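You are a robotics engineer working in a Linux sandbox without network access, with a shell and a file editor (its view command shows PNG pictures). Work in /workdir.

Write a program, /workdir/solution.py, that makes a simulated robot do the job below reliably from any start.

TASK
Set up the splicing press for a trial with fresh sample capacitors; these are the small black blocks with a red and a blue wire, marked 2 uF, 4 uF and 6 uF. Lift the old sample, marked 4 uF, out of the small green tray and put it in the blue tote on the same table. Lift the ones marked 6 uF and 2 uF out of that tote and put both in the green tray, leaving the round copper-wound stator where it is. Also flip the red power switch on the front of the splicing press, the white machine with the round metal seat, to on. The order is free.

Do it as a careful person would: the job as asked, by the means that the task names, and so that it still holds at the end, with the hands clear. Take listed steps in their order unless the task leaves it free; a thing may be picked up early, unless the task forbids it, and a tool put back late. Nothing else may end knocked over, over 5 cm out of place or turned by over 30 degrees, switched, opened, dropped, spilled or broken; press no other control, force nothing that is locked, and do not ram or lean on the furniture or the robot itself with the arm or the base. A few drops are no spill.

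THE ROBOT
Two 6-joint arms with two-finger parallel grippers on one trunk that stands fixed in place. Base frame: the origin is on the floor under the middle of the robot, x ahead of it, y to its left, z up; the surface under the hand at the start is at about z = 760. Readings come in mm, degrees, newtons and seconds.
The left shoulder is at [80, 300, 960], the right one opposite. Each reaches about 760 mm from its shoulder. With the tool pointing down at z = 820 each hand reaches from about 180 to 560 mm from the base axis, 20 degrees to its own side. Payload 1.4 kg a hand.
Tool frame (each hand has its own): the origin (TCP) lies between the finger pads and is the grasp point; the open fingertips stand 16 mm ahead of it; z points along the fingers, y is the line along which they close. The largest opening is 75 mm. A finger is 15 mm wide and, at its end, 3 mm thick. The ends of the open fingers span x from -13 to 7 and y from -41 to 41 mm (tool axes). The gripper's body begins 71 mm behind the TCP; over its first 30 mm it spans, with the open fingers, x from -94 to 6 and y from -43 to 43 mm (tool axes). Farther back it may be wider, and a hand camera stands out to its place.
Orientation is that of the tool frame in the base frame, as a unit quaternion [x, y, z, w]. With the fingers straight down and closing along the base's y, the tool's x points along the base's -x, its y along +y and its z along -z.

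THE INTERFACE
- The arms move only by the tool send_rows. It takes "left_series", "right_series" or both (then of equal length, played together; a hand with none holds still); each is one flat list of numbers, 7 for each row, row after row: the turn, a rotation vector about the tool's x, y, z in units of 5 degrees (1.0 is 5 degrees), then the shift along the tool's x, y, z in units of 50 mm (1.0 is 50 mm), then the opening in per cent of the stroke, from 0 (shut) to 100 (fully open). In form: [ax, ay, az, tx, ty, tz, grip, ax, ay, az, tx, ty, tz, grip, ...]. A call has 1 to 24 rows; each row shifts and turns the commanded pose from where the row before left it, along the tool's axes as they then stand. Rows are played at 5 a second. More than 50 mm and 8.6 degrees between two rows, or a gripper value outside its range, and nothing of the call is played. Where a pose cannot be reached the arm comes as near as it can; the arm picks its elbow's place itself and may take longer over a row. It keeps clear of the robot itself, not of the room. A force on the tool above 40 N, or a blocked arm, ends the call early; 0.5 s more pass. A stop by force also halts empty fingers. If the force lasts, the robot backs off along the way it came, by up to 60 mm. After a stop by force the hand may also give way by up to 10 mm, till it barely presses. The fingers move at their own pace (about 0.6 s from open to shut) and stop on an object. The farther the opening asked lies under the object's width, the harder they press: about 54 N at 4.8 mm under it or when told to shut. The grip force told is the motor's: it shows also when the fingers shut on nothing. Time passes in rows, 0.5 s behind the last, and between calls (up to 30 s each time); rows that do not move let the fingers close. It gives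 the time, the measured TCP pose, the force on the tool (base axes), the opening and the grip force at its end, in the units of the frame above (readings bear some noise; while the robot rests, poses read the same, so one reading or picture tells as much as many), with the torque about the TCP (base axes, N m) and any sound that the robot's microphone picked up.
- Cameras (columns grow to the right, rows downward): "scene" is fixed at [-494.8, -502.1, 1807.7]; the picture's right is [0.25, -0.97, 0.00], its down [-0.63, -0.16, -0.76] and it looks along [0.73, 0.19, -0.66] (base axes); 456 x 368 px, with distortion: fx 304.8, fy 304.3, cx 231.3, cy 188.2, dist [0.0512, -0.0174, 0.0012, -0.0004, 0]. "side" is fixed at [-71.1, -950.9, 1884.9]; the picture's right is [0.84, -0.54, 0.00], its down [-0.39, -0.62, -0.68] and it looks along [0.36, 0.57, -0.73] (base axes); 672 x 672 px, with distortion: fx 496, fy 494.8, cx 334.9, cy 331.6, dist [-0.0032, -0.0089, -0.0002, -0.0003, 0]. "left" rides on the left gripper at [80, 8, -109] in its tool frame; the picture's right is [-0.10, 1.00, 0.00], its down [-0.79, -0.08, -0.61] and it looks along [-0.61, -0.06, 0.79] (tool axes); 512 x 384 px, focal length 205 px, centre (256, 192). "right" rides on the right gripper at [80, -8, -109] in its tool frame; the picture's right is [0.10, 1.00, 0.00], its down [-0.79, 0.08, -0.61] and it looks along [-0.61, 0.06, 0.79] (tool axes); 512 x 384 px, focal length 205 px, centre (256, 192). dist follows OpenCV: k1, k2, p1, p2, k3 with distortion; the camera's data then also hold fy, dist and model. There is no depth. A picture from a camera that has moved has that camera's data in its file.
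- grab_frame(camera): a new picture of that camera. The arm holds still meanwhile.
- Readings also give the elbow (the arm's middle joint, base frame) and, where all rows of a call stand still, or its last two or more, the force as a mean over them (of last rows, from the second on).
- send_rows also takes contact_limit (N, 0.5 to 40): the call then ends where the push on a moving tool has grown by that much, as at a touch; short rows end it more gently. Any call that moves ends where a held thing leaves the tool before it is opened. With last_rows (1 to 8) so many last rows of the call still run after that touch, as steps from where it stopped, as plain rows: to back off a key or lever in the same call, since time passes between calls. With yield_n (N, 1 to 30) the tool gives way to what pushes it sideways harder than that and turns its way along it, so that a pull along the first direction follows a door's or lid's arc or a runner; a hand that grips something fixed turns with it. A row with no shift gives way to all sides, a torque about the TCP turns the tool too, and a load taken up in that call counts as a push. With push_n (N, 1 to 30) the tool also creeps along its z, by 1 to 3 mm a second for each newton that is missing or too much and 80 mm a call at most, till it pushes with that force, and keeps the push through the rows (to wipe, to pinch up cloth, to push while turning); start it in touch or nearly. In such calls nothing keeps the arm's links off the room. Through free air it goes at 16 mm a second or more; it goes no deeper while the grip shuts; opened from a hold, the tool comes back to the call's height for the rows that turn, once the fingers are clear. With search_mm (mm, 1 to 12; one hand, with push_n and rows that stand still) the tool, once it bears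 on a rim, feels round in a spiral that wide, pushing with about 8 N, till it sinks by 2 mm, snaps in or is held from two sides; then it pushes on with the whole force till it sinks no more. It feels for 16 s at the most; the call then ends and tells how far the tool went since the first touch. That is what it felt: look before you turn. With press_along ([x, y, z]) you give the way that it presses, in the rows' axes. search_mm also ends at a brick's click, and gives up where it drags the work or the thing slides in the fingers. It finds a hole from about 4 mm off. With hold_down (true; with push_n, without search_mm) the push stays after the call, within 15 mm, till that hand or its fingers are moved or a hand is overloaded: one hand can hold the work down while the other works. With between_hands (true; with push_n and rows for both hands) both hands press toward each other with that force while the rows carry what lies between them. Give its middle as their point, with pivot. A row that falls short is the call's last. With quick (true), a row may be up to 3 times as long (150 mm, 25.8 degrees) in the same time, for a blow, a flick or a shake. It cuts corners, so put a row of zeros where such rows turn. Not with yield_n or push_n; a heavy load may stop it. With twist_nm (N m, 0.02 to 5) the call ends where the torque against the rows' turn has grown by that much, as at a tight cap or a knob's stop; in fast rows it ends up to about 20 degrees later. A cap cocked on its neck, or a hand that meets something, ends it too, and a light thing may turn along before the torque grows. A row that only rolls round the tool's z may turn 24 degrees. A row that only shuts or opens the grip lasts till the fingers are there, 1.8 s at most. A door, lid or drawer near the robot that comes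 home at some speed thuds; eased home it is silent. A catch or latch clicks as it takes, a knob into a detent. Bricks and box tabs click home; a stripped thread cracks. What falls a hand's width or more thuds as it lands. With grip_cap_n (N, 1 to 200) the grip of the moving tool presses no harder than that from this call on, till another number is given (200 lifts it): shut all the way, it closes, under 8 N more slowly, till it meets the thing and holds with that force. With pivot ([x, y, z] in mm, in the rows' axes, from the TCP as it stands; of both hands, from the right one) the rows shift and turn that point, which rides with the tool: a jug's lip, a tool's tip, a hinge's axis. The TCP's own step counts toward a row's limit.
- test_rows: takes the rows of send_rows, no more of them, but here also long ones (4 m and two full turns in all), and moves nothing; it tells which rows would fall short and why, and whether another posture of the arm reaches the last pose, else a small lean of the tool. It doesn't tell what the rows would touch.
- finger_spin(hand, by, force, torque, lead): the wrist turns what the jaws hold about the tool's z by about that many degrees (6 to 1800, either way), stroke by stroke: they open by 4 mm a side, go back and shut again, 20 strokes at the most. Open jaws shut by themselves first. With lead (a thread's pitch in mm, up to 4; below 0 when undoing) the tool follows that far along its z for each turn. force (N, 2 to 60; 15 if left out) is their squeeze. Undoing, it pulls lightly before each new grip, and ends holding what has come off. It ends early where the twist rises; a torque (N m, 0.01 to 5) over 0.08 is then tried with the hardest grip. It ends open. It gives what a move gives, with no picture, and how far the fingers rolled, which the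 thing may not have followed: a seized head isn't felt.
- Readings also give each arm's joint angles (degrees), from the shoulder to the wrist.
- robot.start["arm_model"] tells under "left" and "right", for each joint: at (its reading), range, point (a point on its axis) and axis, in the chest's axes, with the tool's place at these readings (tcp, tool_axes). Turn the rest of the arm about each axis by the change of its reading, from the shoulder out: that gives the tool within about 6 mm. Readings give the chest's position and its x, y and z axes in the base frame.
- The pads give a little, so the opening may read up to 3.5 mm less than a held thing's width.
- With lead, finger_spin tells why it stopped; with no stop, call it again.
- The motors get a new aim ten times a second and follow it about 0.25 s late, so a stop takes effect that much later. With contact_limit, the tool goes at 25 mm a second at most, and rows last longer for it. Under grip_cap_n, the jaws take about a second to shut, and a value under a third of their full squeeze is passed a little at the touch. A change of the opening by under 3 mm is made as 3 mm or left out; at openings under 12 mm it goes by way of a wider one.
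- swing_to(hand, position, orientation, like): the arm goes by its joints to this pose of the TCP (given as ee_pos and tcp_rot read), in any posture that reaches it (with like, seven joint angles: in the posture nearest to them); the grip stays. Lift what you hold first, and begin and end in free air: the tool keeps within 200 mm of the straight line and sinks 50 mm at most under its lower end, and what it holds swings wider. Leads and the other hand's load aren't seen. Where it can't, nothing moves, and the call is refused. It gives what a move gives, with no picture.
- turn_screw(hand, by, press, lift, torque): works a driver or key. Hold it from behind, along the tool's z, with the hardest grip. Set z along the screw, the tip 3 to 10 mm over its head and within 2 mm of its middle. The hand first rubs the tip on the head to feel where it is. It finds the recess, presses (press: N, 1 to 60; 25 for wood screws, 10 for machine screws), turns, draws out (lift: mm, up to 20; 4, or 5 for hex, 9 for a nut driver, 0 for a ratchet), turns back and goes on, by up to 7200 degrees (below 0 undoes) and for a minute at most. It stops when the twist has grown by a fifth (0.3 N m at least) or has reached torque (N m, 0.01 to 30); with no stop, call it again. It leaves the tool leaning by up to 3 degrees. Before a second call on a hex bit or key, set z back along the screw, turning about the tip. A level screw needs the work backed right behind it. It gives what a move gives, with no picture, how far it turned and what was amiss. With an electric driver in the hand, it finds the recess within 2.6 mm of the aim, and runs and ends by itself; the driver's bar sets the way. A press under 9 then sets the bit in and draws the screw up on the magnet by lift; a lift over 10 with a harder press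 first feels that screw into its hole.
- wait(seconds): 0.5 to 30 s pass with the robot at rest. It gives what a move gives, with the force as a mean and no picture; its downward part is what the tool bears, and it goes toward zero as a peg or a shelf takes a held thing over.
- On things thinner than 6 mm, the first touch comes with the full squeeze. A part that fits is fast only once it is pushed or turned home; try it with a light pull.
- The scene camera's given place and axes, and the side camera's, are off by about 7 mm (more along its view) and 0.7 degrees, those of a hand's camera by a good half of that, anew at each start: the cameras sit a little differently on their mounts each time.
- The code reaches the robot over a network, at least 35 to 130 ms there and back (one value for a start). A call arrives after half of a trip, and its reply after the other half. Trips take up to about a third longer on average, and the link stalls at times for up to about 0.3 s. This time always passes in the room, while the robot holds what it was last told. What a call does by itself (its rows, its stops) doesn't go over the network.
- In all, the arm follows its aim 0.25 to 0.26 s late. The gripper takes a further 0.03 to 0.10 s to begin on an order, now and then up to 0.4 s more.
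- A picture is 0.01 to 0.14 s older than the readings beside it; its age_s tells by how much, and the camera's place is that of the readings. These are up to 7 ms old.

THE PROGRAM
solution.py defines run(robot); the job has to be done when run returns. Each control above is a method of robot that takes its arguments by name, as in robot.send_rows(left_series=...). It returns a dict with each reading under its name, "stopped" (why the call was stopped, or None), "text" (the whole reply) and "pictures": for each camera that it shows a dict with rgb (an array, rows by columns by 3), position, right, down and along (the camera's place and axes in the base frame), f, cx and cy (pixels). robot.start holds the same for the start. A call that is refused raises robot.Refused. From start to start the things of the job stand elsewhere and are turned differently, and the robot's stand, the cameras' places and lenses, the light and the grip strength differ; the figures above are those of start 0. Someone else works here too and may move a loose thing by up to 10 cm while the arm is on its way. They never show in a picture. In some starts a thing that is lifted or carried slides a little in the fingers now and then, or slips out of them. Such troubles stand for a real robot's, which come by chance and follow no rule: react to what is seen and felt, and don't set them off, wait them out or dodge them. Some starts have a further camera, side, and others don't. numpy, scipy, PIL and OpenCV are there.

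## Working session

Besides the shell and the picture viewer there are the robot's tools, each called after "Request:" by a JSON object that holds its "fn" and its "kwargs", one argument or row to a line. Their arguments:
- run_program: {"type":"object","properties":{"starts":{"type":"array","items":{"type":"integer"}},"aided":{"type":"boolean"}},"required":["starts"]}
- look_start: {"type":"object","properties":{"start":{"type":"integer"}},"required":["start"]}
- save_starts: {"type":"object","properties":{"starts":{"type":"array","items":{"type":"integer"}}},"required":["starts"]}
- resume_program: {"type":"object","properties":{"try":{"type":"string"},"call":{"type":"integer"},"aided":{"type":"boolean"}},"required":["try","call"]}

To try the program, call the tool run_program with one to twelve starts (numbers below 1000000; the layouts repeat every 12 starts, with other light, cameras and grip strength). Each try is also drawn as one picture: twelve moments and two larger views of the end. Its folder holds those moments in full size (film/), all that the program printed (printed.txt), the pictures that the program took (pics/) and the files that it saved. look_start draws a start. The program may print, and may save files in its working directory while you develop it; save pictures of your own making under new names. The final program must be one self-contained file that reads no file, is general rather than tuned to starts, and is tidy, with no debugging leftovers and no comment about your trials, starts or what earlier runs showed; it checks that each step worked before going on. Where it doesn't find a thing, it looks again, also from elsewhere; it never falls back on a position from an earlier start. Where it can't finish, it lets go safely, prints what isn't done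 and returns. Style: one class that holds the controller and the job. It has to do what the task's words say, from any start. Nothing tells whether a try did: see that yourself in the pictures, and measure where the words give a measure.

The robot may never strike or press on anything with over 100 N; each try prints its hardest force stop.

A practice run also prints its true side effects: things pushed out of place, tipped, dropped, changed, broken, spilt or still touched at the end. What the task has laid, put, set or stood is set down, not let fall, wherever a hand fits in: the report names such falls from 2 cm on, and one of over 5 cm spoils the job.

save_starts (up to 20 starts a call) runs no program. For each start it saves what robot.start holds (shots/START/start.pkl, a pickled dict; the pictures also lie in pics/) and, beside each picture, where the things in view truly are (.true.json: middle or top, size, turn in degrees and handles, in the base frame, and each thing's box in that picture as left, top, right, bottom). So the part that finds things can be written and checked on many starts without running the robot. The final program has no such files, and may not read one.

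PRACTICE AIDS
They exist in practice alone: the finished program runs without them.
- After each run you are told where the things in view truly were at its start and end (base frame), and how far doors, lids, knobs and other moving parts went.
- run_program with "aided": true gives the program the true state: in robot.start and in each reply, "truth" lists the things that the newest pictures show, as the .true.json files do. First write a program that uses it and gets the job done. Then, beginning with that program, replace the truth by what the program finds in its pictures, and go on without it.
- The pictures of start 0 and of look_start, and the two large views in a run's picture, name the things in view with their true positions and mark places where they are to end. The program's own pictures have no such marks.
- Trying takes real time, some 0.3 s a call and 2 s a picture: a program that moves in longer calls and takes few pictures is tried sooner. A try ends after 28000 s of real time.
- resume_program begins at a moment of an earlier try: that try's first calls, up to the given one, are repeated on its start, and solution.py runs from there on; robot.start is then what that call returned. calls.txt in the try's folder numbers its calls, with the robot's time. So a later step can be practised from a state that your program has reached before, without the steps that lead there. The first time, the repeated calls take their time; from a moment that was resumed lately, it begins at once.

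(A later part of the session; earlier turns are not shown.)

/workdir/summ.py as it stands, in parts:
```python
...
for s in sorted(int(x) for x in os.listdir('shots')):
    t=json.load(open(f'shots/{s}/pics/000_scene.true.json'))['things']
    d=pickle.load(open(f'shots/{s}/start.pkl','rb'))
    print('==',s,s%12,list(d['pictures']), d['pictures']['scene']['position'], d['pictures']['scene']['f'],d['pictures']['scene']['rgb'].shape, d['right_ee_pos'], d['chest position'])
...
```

View /workdir/v/sides.png

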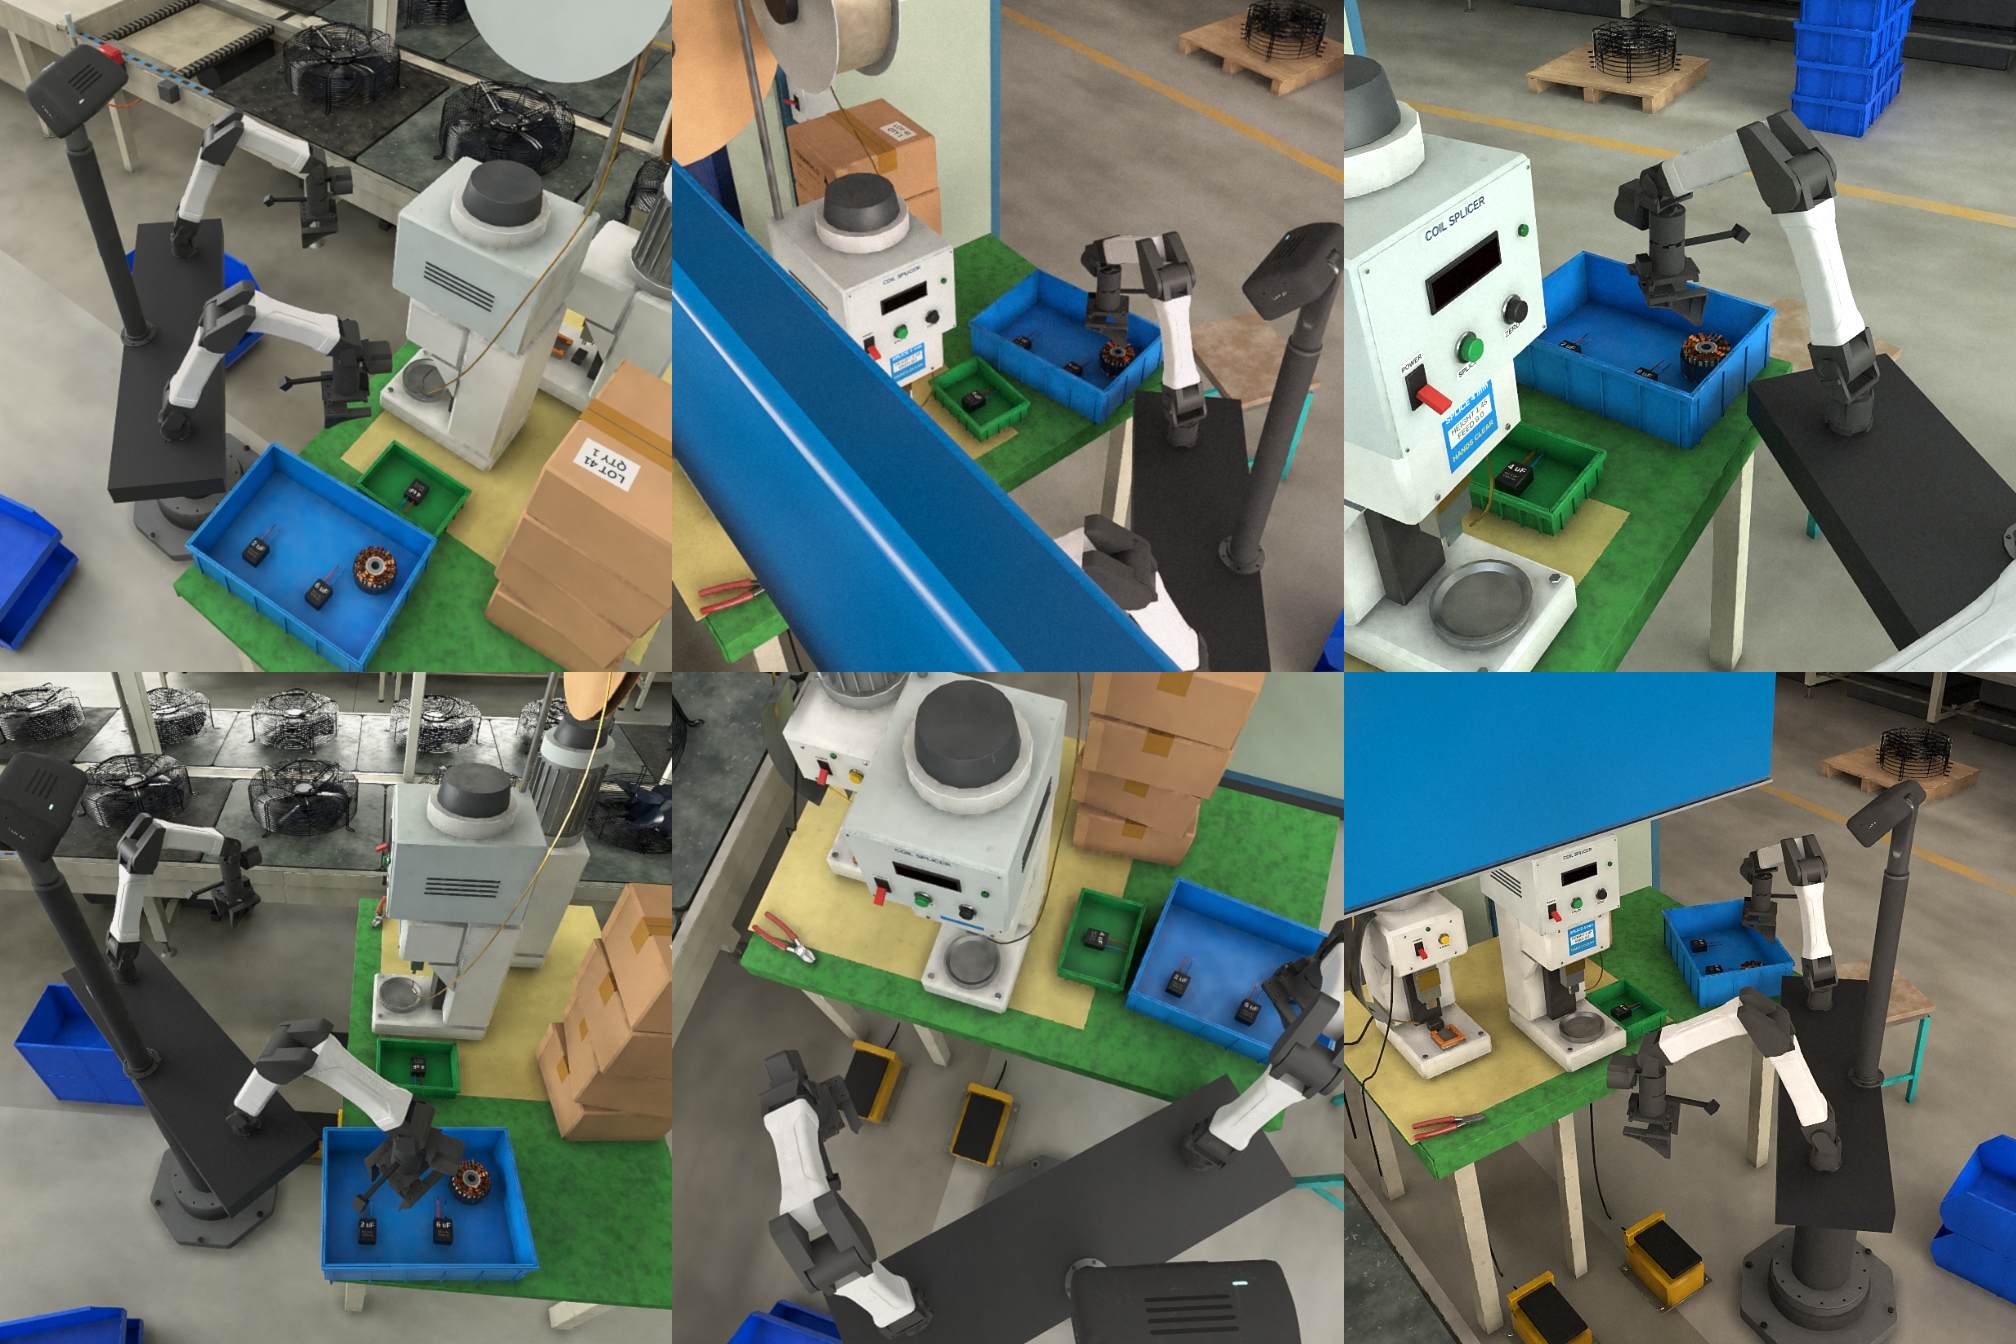

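View /workdir/v/rights.png

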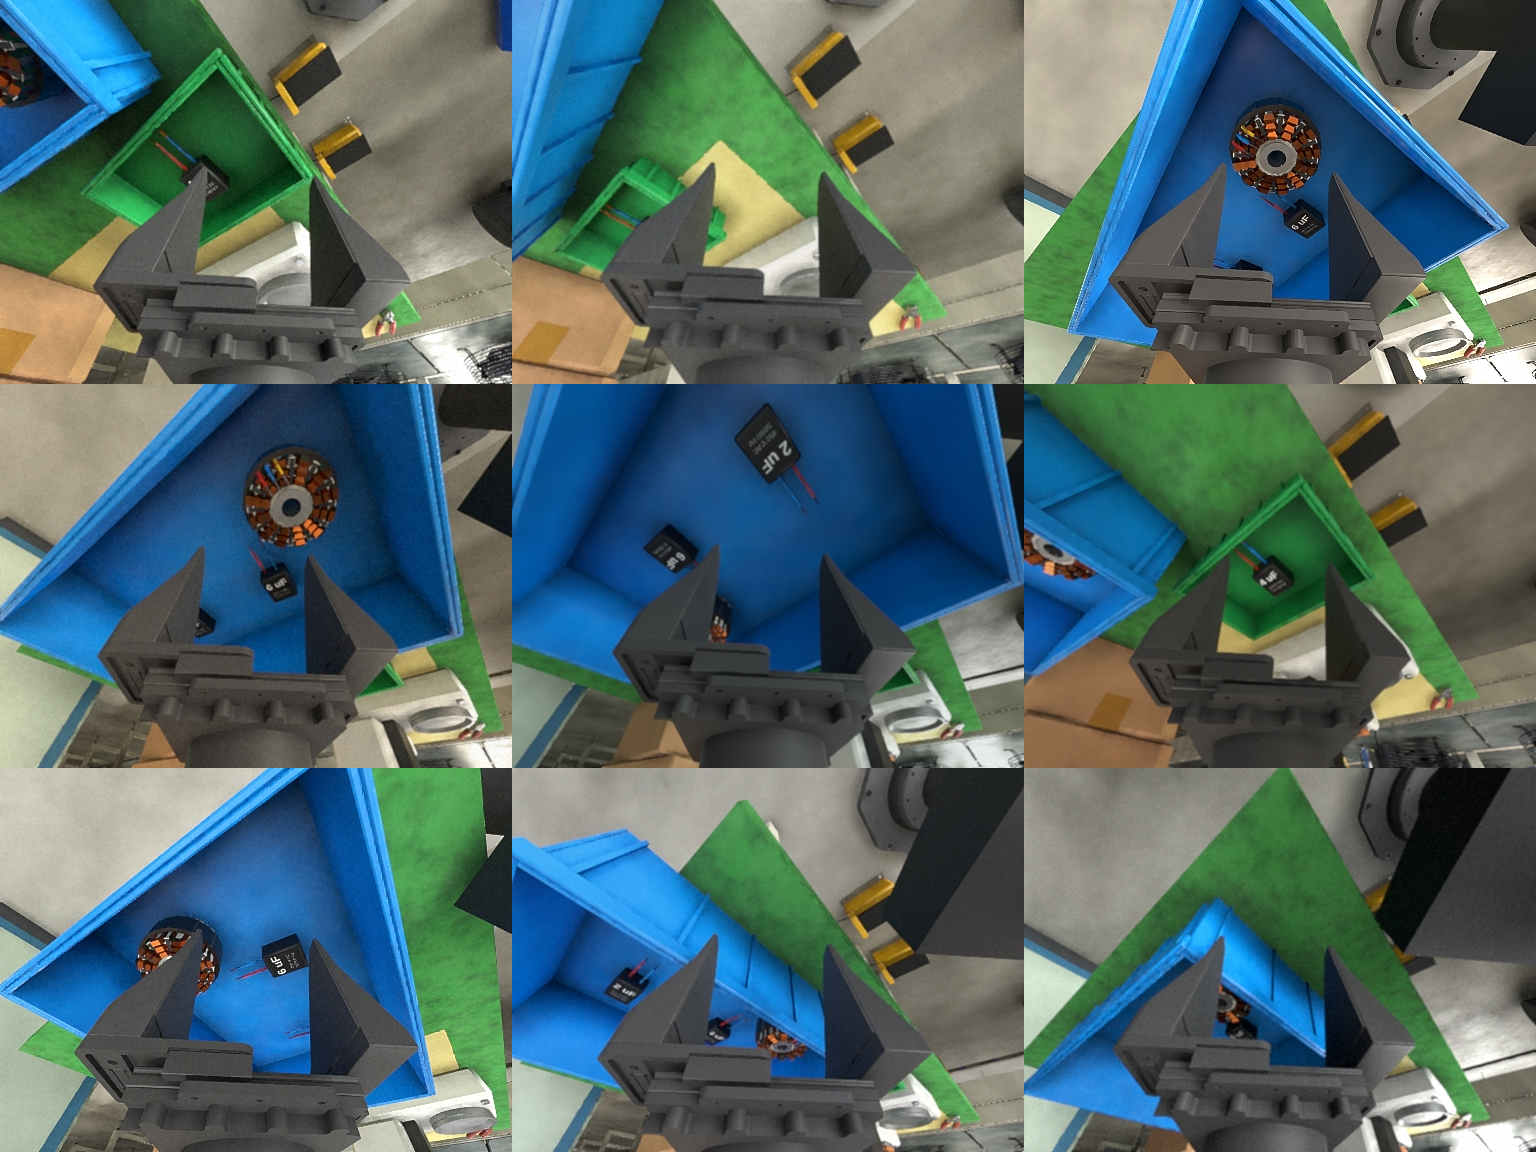

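```bash
cd /workdir; cat > solution.py <<'E'
import numpy as np, pickle, time
from scipy.spatial.transform import Rotation as Rot
def run(robot):
    log=[]
    def show(tag,r):
        print(tag,{k:v for k,v in r.items() if k not in('pictures','text','truth','arm_model') and not k.startswith('left') and not k.startswith('chest')},list(r.get('pictures',{})))
        log.append((tag,r))
    show('start',robot.start)
    print([a for a in dir(robot) if not a.startswith('_')])
    t=time.time()
    r=robot.send_rows(right_series=[0,0,0,0,0,-0.5,100]*4); show('up100',r); print(r['text']); print(time.time()-t)
    for i in range(3):
        r=robot.send_rows(right_series=[0,0,0,0,0,0,100]*2); show('still',r)
    for i in range(4):
        r=robot.send_rows(right_series=[0,0,0,0,0,-0.04,100]*1); show('up2',r)
    for i in range(4):
        r=robot.send_rows(right_series=[0,0,0,0,0,0.04,100]*1); show('down2',r)
    for i in range(4):
        r=robot.send_rows(right_series=[0,0,0,0,-0.04,0,100]*1); show('y-2',r)
    r=robot.send_rows(right_series=[0,0,0,0.25,-0.5,0,100]*6); show('y-150 x-75',r)
    r=robot.send_rows(right_series=[0,0,0,-0.25,0.5,0,100]*6); show('back',r)
    r=robot.test_rows(right_series=[0,0,0,-2,0,0,100]*6); print(r)
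    r=robot.grab_frame(camera='right'); show('grab',r); print(r['text'])
    r=robot.send_rows(right_series=[0,0,0,0,0,0,0]*1); show('shut',r)
    r=robot.grab_frame(camera='right'); show('grab',r)
    r=robot.send_rows(right_series=[0,0,0,0,0,0,50]*1); show('half',r)
    r=robot.grab_frame(camera='right'); show('grab',r)
    r=robot.wait(seconds=0.5); show('wait',r)
    pickle.dump(log,open('log.pkl','wb'))
E
```

```text
(no output)
```

Request:
{"fn": "run_program", "kwargs": {
  "starts": [0],
  "aided": true
}}

```text
start 0: the program ran to its end; ended at 22 s after 25 calls; force stops 0; side effects: none; picture: runs/002_start0/film.png
truly, at the start (base frame, mm): box capacitor middle [447.0, -369.0, 777.0], turned 135.0 degrees; blue tote top [275.0, -622.0, 764.0], turned 35.0 degrees; box capacitor middle [332.0, -611.0, 777.0], turned 29.0 degrees; green pass tray top [454.0, -355.0, 764.0], turned 135.0 degrees; box capacitor middle [199.0, -703.0, 777.0], turned 32.0 degrees; splicing press power switch middle [663.0, -76.0, 1238.0], turned to -0.0 degrees (shut 0.0, open 50.0); green pass tray middle [454.0, -355.0, 785.0], turned 135.0 degrees; unspliced stator middle [345.0, -512.0, 792.0], turned 35.0 degrees; crimping ram middle [674.0, -222.0, 1001.0], slid to -0.0 (shut 0.0, open 45.0); tote middle [275.0, -622.0, 815.0], turned 35.0 degrees; zero button middle [573.0, -177.0, 1245.0], slid to -0.0 (shut 0.0, open 4.0)
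truly, at the end (base frame, mm): box capacitor middle [447.0, -369.0, 777.0], turned 135.0 degrees; blue tote top [275.0, -622.0, 764.0], turned 35.0 degrees; box capacitor middle [332.0, -611.0, 777.0], turned 29.0 degrees; green pass tray top [454.0, -355.0, 764.0], turned 135.0 degrees; box capacitor middle [199.0, -703.0, 777.0], turned 32.0 degrees; splicing press power switch middle [663.0, -76.0, 1238.0], turned to -0.0 degrees (shut 0.0, open 50.0); green pass tray middle [454.0, -355.0, 785.0], turned 135.0 degrees; unspliced stator middle [345.0, -512.0, 792.0], turned 35.0 degrees; crimping ram middle [674.0, -222.0, 1001.0], slid to -0.0 (shut 0.0, open 45.0); zero button middle [573.0, -177.0, 1245.0], slid to -0.0 (shut 0.0, open 4.0); splice button middle [623.0, -128.0, 1245.0], slid to -0.0 (shut 0.0, open 4.0); tote middle [275.0, -622.0, 815.0], turned 35.0 degrees
truly, parts that move: splicing press power switch turns from 0 (shut) to 50 (open) degrees: -0 at the start, -0 to -0 on the way, -0 at the end; crimping ram slides from 0 (shut) to 45 (open) mm: -0 at the start, -0 to -0 on the way, -0 at the end; zero button slides from 0 (shut) to 4 (open) mm: -0 at the start, -0 to -0 on the way, -0 at the end; splice button slides from 0 (shut) to 4 (open) mm: -0 at the start, -0 to -0 on the way, -0 at the end
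'pivot': [674.0, -87.0, 1245.0], 'now': -0.0, 'shut_open': [0.0, 50.0]}, {'name': 'green pass tray', 'centre': [454.0, -355.0, 785.0], 'size': [200.0, 140.0, 50.0], 'yaw': 135.0, 'tilt': 0, 'foot_top_z': [760.0, 810.0]}, {'name': 'unspliced stator', 'centre': [345.0, -512.0, 792.0], 'size': [90.0, 90.0, 56.0], 'yaw': 35.0, 'tilt': 0, 'foot_top_z': [764.0, 820.0]}, {'name': 'crimping ram', 'centre': [674.0, -222.0, 1001.0], 'moves': 'slides', 'axis': [0.0, 0.0, -1.0], 'now': -0.0, 'shut_open': [0.0, 45.0]}, {'name': 'zero button', 'centre': [573.0, -177.0, 1245.0], 'handles': [[570.0, -174.0, 1245.0]], 'moves': 'slides', 'axis': [0.71, -0.71, 0.0], 'now': -0.0, 'shut_open': [0.0, 4.0]}, {'name': 'splice button', 'centre': [623.0, -128.0, 1245.0], 'handles': [[619.0, -124.0, 1245.0]], 'moves': 'slides', 'axis': [0.71, -0.71, 0.0], 'now': -0.0, 'shut_open': [0.0, 4.0]}, {'name': 'tote', 'centre': [275.0, -622.0, 815.0], 'size': [400.0, 280.0, 110.0], 'yaw': 35.0, 'tilt': 0, 'foot_top_z': [760.0, 870.0]}], 'pictures': {}}
grab {'stopped': None, 'taken': ''} ['right']
taken
shut {'stopped': None, 'clock': 19.0, 'right_ee_pos': [396.5, -307.4, 987.2], 'right_tcp_rot': [-0.007, 1.0, 0.004, 0.003], 'right_force': [-5.0, -0.3, -1.5], 'right_mean force': [-5.36, -0.33, -2.59], 'right_ft_torque': [-0.01, -0.02, 0.02], 'right_width': 0.0, 'right_grasp_force': 41.4, 'right_joint angles': [-1.2, 24.3, 0.0, 73.3, 82.2, 89.5, -2.0], 'right_elbow': [188.9, -302.9, 1201.0], "right joints allow a turn about the tool's z of": [120.0, -120.0]} []
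grab {'stopped': None, 'taken': ''} ['right']
half {'stopped': None, 'clock': 20.5, 'right_ee_pos': [396.5, -307.8, 987.5], 'right_tcp_rot': [-0.006, 1.0, 0.004, 0.003], 'right_force': [0.1, -0.5, 0.2], 'right_mean force': [0.04, -0.1, -0.07], 'right_ft_torque': [-0.02, -0.04, 0.02], 'right_width': 37.9, 'right_grasp_force': 0.1, 'right_joint angles': [-1.3, 24.3, 0.0, 73.3, 82.1, 89.5, -2.0], 'right_elbow': [188.9, -302.9, 1201.0], "right joints allow a turn about the tool's z of": [120.0, -120.0]} []
grab {'stopped': None, 'taken': ''} ['right']
wait {'stopped': None, 'clock': 21.7, 'right_ee_pos': [396.5, -307.8, 987.5], 'right_tcp_rot': [-0.006, 1.0, 0.004, 0.003], 'right_force': [-0.3, 0.6, 0.2], 'right_mean force': [0.16, 0.08, -0.15], 'right_ft_torque': [0.03, -0.01, -0.02], 'right_width': 37.9, 'right_grasp_force': 0.1, 'right_joint angles': [-1.3, 24.3, 0.0, 73.3, 82.1, 89.5, -2.0], 'right_elbow': [188.9, -302.9, 1201.0]} []
```

```bash
cd /workdir; ls -R runs | head -40; cat runs/002_start0/calls.txt | head -30; python3 - <<'E'
import pickle
L=pickle.load(open('runs/002_start0/log.pkl','rb'))
for t,r in L:
    print(t,r.get('clock'),r.get('right_ee_pos'),r.get('right_tcp_rot'),r.get('right_force'),r.get('right_joint angles'),r.get('stopped'),list(r['pictures']))
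print(L[1][1]['text'])
E
grep -v "^[a-z0-9-]* {" runs/002_start0/printed.txt | cut -c1-700
```

```text
runs:
002_start0

runs/002_start0:
calls.txt
film
film.png
log.pkl
pics
printed.txt
solution.py

runs/002_start0/film:
00_0s.png
01_0s.png
02_5s.png
03_5s.png
04_5s.png
05_11s.png
06_11s.png
07_18s.png
08_18s.png
09_18s.png
10_22s.png
11_22s.png

runs/002_start0/pics:
000_left.json
000_left.png
000_right.json
000_right.png
000_scene.json
000_scene.png
000_side.json
000_side.png
023_right.json
023_right.png
025_right.json
025_right.png
027_right.json
1 1.4 s send_rows
2 2.4 s send_rows
3 3.4 s send_rows
4 4.4 s send_rows
5 5.2 s send_rows
6 6.0 s send_rows
7 6.8 s send_rows
8 7.6 s send_rows
9 8.4 s send_rows
10 9.2 s send_rows
11 10.0 s send_rows
12 10.8 s send_rows
13 11.6 s send_rows
14 12.4 s send_rows
15 13.2 s send_rows
16 14.0 s send_rows
17 15.8 s send_rows
18 17.6 s send_rows
19 17.7 s test_rows
20 17.8 s grab_frame
21 19.0 s send_rows
22 19.1 s grab_frame
23 20.5 s send_rows
24 20.6 s grab_frame
25 21.7 s wait
start 0.0 [398.1, -297.7, 884.7] [-0.005, 1.0, 0.003, 0.002] [0.2, 0.6, 0.0] [0.3, 26.8, 0.0, 93.2, 59.8, 89.7, -0.3] None ['scene', 'right', 'left', 'side']
up100 1.4 [396.5, -298.1, 979.5] [-0.004, 1.0, 0.003, -0.004] [-2.2, 0.8, -2.5] [0.2, 24.9, 0.0, 74.3, 81.3, 89.7, -0.3] None []
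still 2.4 [396.6, -298.0, 979.6] [-0.004, 1.0, 0.003, -0.004] [-0.8, 0.8, -2.3] [0.2, 24.9, 0.0, 74.3, 81.3, 89.7, -0.3] None []
still 3.4 [396.7, -298.1, 979.6] [-0.004, 1.0, 0.003, -0.004] [0.7, 0.3, -2.1] [0.2, 24.9, 0.0, 74.3, 81.3, 89.7, -0.3] None []
still 4.4 [396.7, -298.1, 979.7] [-0.004, 1.0, 0.003, -0.004] [-0.3, 1.3, -2.0] [0.2, 24.9, 0.0, 74.3, 81.3, 89.7, -0.3] None []
up2 5.2 [396.8, -298.2, 982.9] [-0.005, 1.0, 0.003, -0.003] [-1.7, 0.8, -1.4] [0.2, 24.9, 0.0, 73.6, 81.9, 89.7, -0.3] None []
up2 6.0 [396.4, -298.1, 984.4] [-0.005, 1.0, 0.003, -0.003] [-5.7, 0.1, -3.3] [0.2, 24.9, 0.0, 73.2, 82.3, 89.7, -0.3] None []
up2 6.8 [396.8, -297.9, 987.1] [-0.004, 1.0, 0.003, -0.002] [-1.9, 0.4, -1.6] [0.2, 24.9, 0.0, 72.5, 82.8, 89.7, -0.3] None []
up2 7.6 [397.2, -297.4, 990.5] [-0.005, 1.0, 0.003, 0.0] [-0.8, 0.2, -2.1] [0.3, 24.9, 0.0, 71.8, 83.3, 89.7, -0.3] None []
down2 8.4 [397.4, -297.8, 990.4] [-0.005, 1.0, 0.003, 0.0] [1.3, -0.5, 0.4] [0.2, 24.9, 0.0, 71.8, 83.3, 89.7, -0.3] None []
down2 9.2 [398.6, -297.8, 988.7] [-0.005, 1.0, 0.003, 0.002] [3.3, 0.4, 2.4] [0.2, 24.9, 0.0, 72.1, 82.8, 89.7, -0.3] None []
down2 10.0 [397.8, -297.7, 986.8] [-0.005, 1.0, 0.003, 0.0] [3.3, 0.4, 2.6] [0.2, 24.9, 0.0, 72.7, 82.5, 89.7, -0.3] None []
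down2 10.8 [397.8, -298.2, 984.4] [-0.004, 1.0, 0.003, -0.001] [5.9, 0.8, 1.9] [0.2, 24.8, 0.0, 73.2, 82.0, 89.7, -0.3] None []
y-2 11.6 [397.0, -298.7, 983.8] [-0.004, 1.0, 0.003, -0.002] [3.9, 0.4, 2.6] [0.1, 24.9, 0.0, 73.3, 82.0, 89.7, -0.4] None []
y-2 12.4 [397.4, -300.6, 983.6] [-0.004, 1.0, 0.003, -0.001] [1.1, 1.0, 1.6] [-0.2, 24.9, 0.0, 73.4, 81.9, 89.7, -0.7] None []
y-2 13.2 [397.7, -302.5, 983.7] [-0.004, 1.0, 0.003, -0.001] [1.8, 1.5, 0.4] [-0.4, 24.9, 0.0, 73.4, 81.9, 89.7, -0.9] None []
y-2 14.0 [397.7, -304.5, 983.5] [-0.004, 1.0, 0.003, -0.001] [1.7, 1.1, 1.8] [-0.8, 24.9, 0.0, 73.4, 81.9, 89.7, -1.3] None []
y-150 x-75 15.8 [323.8, -457.1, 981.5] [-0.004, 1.0, 0.001, -0.005] [6.8, -3.0, 2.9] [-26.9, 16.7, 0.0, 85.2, 78.7, 90.1, -27.4] None []
back 17.6 [397.2, -307.3, 987.0] [-0.007, 1.0, 0.003, 0.005] [-0.9, -1.2, 0.0] [-1.2, 24.1, 0.0, 73.5, 81.7, 89.5, -2.0] None []
grab None None None None None None ['right']
shut 19.0 [396.5, -307.4, 987.2] [-0.007, 1.0, 0.004, 0.003] [-5.0, -0.3, -1.5] [-1.2, 24.3, 0.0, 73.3, 82.2, 89.5, -2.0] None []
grab None None None None None None ['right']
half 20.5 [396.5, -307.8, 987.5] [-0.006, 1.0, 0.004, 0.003] [0.1, -0.5, 0.2] [-1.3, 24.3, 0.0, 73.3, 82.1, 89.5, -2.0] None []
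grab None None None None None None ['right']
wait 21.7 [396.5, -307.8, 987.5] [-0.006, 1.0, 0.004, 0.003] [-0.3, 0.6, 0.2] [-1.3, 24.3, 0.0, 73.3, 82.1, 89.5, -2.0] None []
clock: 1.4
left_ee_pos: [396.5, 299.5, 885.7]
left_tcp_rot: [0.004, 1.0, 0.003, 0.0]
left_force: [-0.8, 0.3, 0.9]
left_ft_torque: [-0.03, 0.01, 0.04]
left_width: 75.0
left_grasp_force: 0.0
left_joint angles: [0.3, 26.6, 0.0, 93.2, 60.2, 90.3, -0.2]
left_elbow: [197.9, 299.0, 1196.0]
right_ee_pos: [396.5, -298.1, 979.5]
right_tcp_rot: [-0.004, 1.0, 0.003, -0.004]
right_force: [-2.2, 0.8, -2.5]
right_ft_torque: [0.0, -0.04, -0.05]
right_width: 75.0
right_grasp_force: 0.1
right_joint angles: [0.2, 24.9, 0.0, 74.3, 81.3, 89.7, -0.3]
right_elbow: [191.0, -299.8, 1199.1]
right joints allow a turn about the tool's z of: [120.0, -120.0]
chest position: [0.1, 0.1, 960.1]
chest axes: [[1.0, 0.0, 0.0], [0.0, 1.0, 0.0], [0.0, 0.0, 1.0]]
['Refused', 'start']
clock: 1.4
left_ee_pos: [396.5, 299.5, 885.7]
left_tcp_rot: [0.004, 1.0, 0.003, 0.0]
left_force: [-0.8, 0.3, 0.9]
left_ft_torque: [-0.03, 0.01, 0.04]
left_width: 75.0
left_grasp_force: 0.0
left_joint angles: [0.3, 26.6, 0.0, 93.2, 60.2, 90.3, -0.2]
left_elbow: [197.9, 299.0, 1196.0]
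right_ee_pos: [396.5, -298.1, 979.5]
right_tcp_rot: [-0.004, 1.0, 0.003, -0.004]
right_force: [-2.2, 0.8, -2.5]
right_ft_torque: [0.0, -0.04, -0.05]
right_width: 75.0
right_grasp_force: 0.1
right_joint angles: [0.2, 24.9, 0.0, 74.3, 81.3, 89.7, -0.3]
right_elbow: [191.0, -299.8, 1199.1]
right joints allow a turn about the tool's z of: [120.0, -120.0]
chest position: [0.1, 0.1, 960.1]
chest axes: [[1.0, 0.0, 0.0], [0.0, 1.0, 0.0], [0.0, 0.0, 1.0]]
2.2617063522338867
y-150 x-75 {'stopped': None, 'clock': 15.8, 'right_ee_pos': [323.8, -457.1, 981.5], 'right_tcp_rot': [-0.004, 1.0, 0.001, -0.005], 'right_force': [6.8, -3.0, 2.9], 'right_ft_torque': [-0.03, 0.04, -0.03], 'right_width': 75.0, 'right_grasp_force': 0.0, 'right_joint angles': [-26.9, 16.7, 0.0, 85.2, 78.7, 90.1, -27.4], 'right_elbow': [145.1, -343.1, 1213.1], "right joints allow a turn about the tool's z of": [150.0, -90.0]} []
{'stopped': None, 'text': 'right hand would fall short: row 1, 2, 3, 4, 5, 6 (row 1: joint 4 at its end (1 is at the shoulder); short by 58.0 mm and 0.0 degrees; no clear posture reaches the last pose from here)', 'right hand would fall short': 'row 1, 2, 3, 4, 5, 6 (row 1: joint 4 at its end (1 is at the shoulder); short by 58.0 mm and 0.0 degrees; no clear posture reaches the last pose from here)', 'truth': [{'name': 'box capacitor', 'centre': [447.0, -369.0, 777.0], 'size': [38.0, 100.0, 26.0], 'yaw': 135.0, 'tilt': 0, 'foot_top_z': [764.0, 790.0]}, {'name': 'blue tote', 'top': [275.0, -622.0, 764.0], 'size': [384.0, 230.0], 'yaw': 35.0}, {'name': 'box capacitor', 'centre': [332.0, -611.0
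taken
```

```bash
cd /workdir; cat > tools.py <<'E'
import numpy as np, cv2, pickle, json, os
from PIL import Image
def load(s):
    d=pickle.load(open(f'shots/{s}/start.pkl','rb'))
    t=json.load(open(f'shots/{s}/pics/000_scene.true.json'))['things']
    return d,t
def proj(p,P):
    P=np.atleast_2d(P).astype(float)
    R=np.array([p['right'],p['down'],p['along']])
    c=(P-p['position'])@R.T
    x=c[:,0]/c[:,2];y=c[:,1]/c[:,2]
    if 'dist' in p:
        k1,k2,p1,p2,k3=p['dist'];r2=x*x+y*y;k=1+k1*r2+k2*r2**2+k3*r2**3
        x,y=x*k+2*p1*x*y+p2*(r2+2*x*x),y*k+p1*(r2+2*y*y)+2*p2*x*y
    return np.c_[p['cx']+p['f']*x,p['cy']+p.get('fy',p['f'])*y]
def mosaic(ims,cols,name,scale=1):
    ims=[np.asarray(i) for i in ims]
    ims=[np.dstack([i]*3) if i.ndim==2 else i for i in ims]
    H=max(i.shape[0] for i in ims);W=max(i.shape[1] for i in ims)
    rows=(len(ims)+cols-1)//cols
    M=np.zeros((H*rows,W*cols,3),np.uint8)
    for k,i in enumerate(ims): M[(k//cols)*H:(k//cols)*H+i.shape[0],(k%cols)*W:(k%cols)*W+i.shape[1]]=i[...,:3]
    if scale!=1: M=cv2.resize(M,None,fx=scale,fy=scale,interpolation=cv2.INTER_AREA if scale<1 else cv2.INTER_CUBIC)
    Image.fromarray(M).save(name)
def thing(t,n): return [x for x in t if x['name']==n and 'centre' in x]
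def ortho(p,o,a,b,ra,rb,res=1):
    A,B=np.meshgrid(np.arange(ra[0],ra[1],res),np.arange(rb[0],rb[1],res))
    P=np.array(o)+A[...,None]*np.array(a)+B[...,None]*np.array(b)
    uv=proj(p,P.reshape(-1,3)).reshape(*A.shape,2).astype(np.float32)-0.5
    return cv2.remap(p['rgb'],uv[...,0],uv[...,1],cv2.INTER_CUBIC)
def grid(im,ra,rb,res,step=50):
    im=im.copy()
    for a in range(int(np.ceil(ra[0]/step)*step),ra[1],step):
        x=int((a-ra[0])/res); im[::4,x]=(255,0,255); cv2.putText(im,str(a),(x+1,10),0,0.33,(255,255,0))
    for b in range(int(np.ceil(rb[0]/step)*step),rb[1],step):
        y=int((b-rb[0])/res); im[y,::4]=(255,0,255); cv2.putText(im,str(b),(1,y-1),0,0.33,(255,255,0))
    return im
U=np.array([1,1,0])/2**.5; V=np.array([1,-1,0])/2**.5; Z=np.array([0,0,1.])
E
python3 - <<'E'
from tools import *
ims=[]
for s,c in [(4,'side'),(8,'scene'),(19,'scene')]:
    d,t=load(s); pv=np.array(thing(t,'splicing press power switch')[0]['pivot'])
    ims.append(grid(ortho(d['pictures'][c],pv,-U,-Z,(-150,300),(-200,520)),(-150,300),(-200,520),1))
mosaic(ims,3,'v/a.png')
ims=[]
for s,c in [(5,'side'),(0,'side'),(1,'side')]:
    d,t=load(s); pv=np.array(thing(t,'splicing press power switch')[0]['pivot'])
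    ims.append(grid(ortho(d['pictures'][c],pv-185*U,V,-Z,(-150,400),(-200,520)),(-150,400),(-200,520),1))
mosaic(ims,3,'v/b.png')
E
```

```text
(no output)
```

View /workdir/v/a.png

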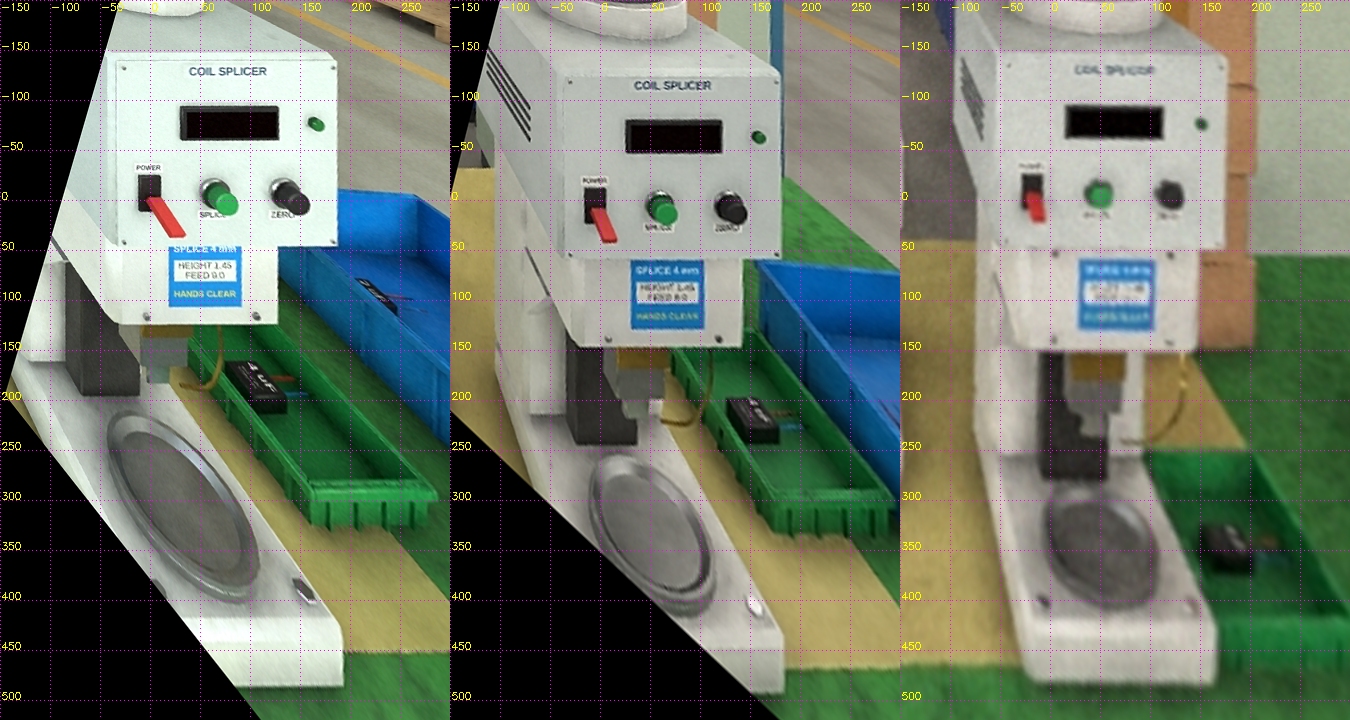

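View /workdir/v/b.png

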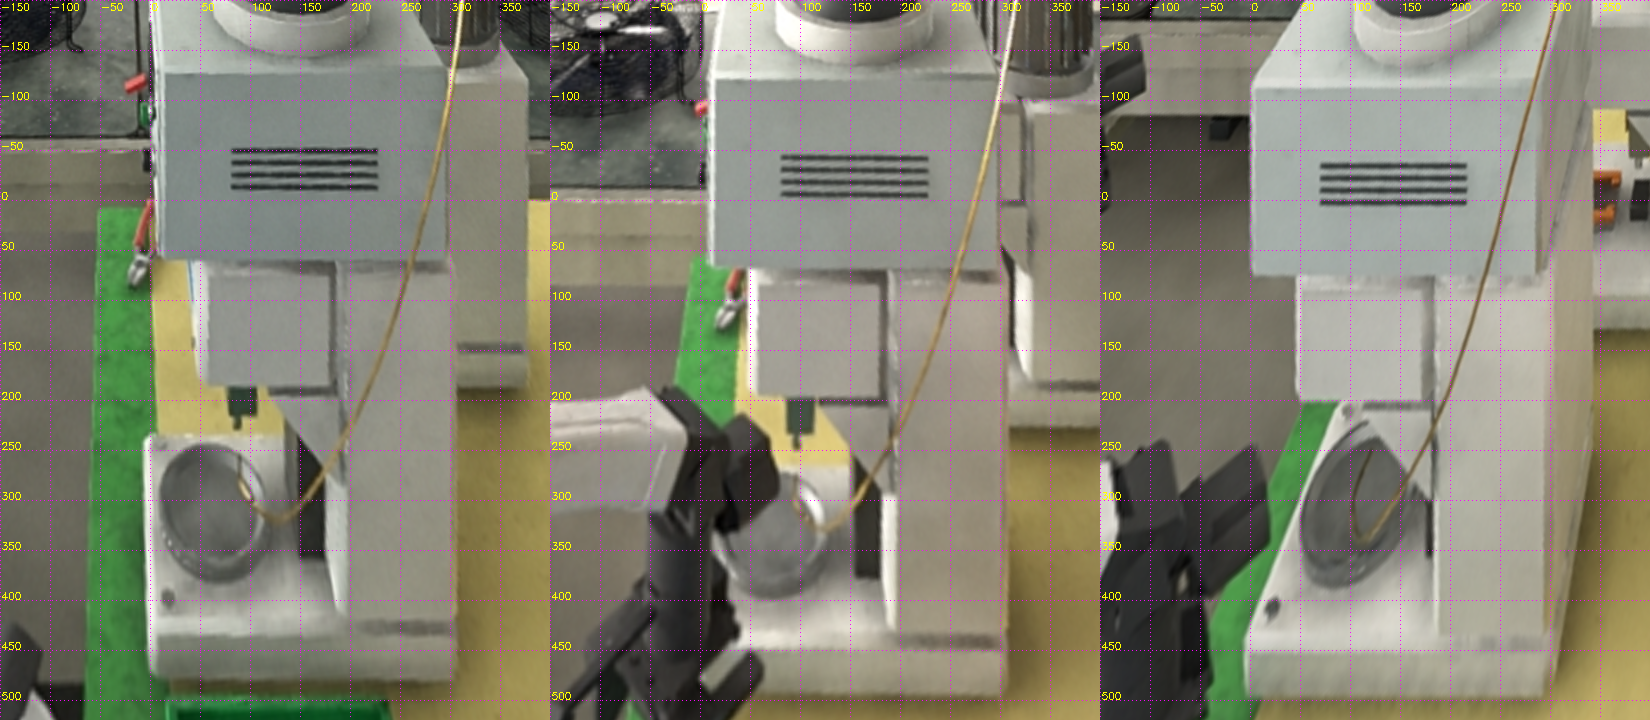

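```bash
cd /workdir; python3 - <<'E'
from tools import *
ims=[Image.open(f'runs/002_start0/pics/{n}_right.png') for n in ('023','027','025')]
mosaic(ims,3,'v/a.png')
E
```

```text
(no output)
```

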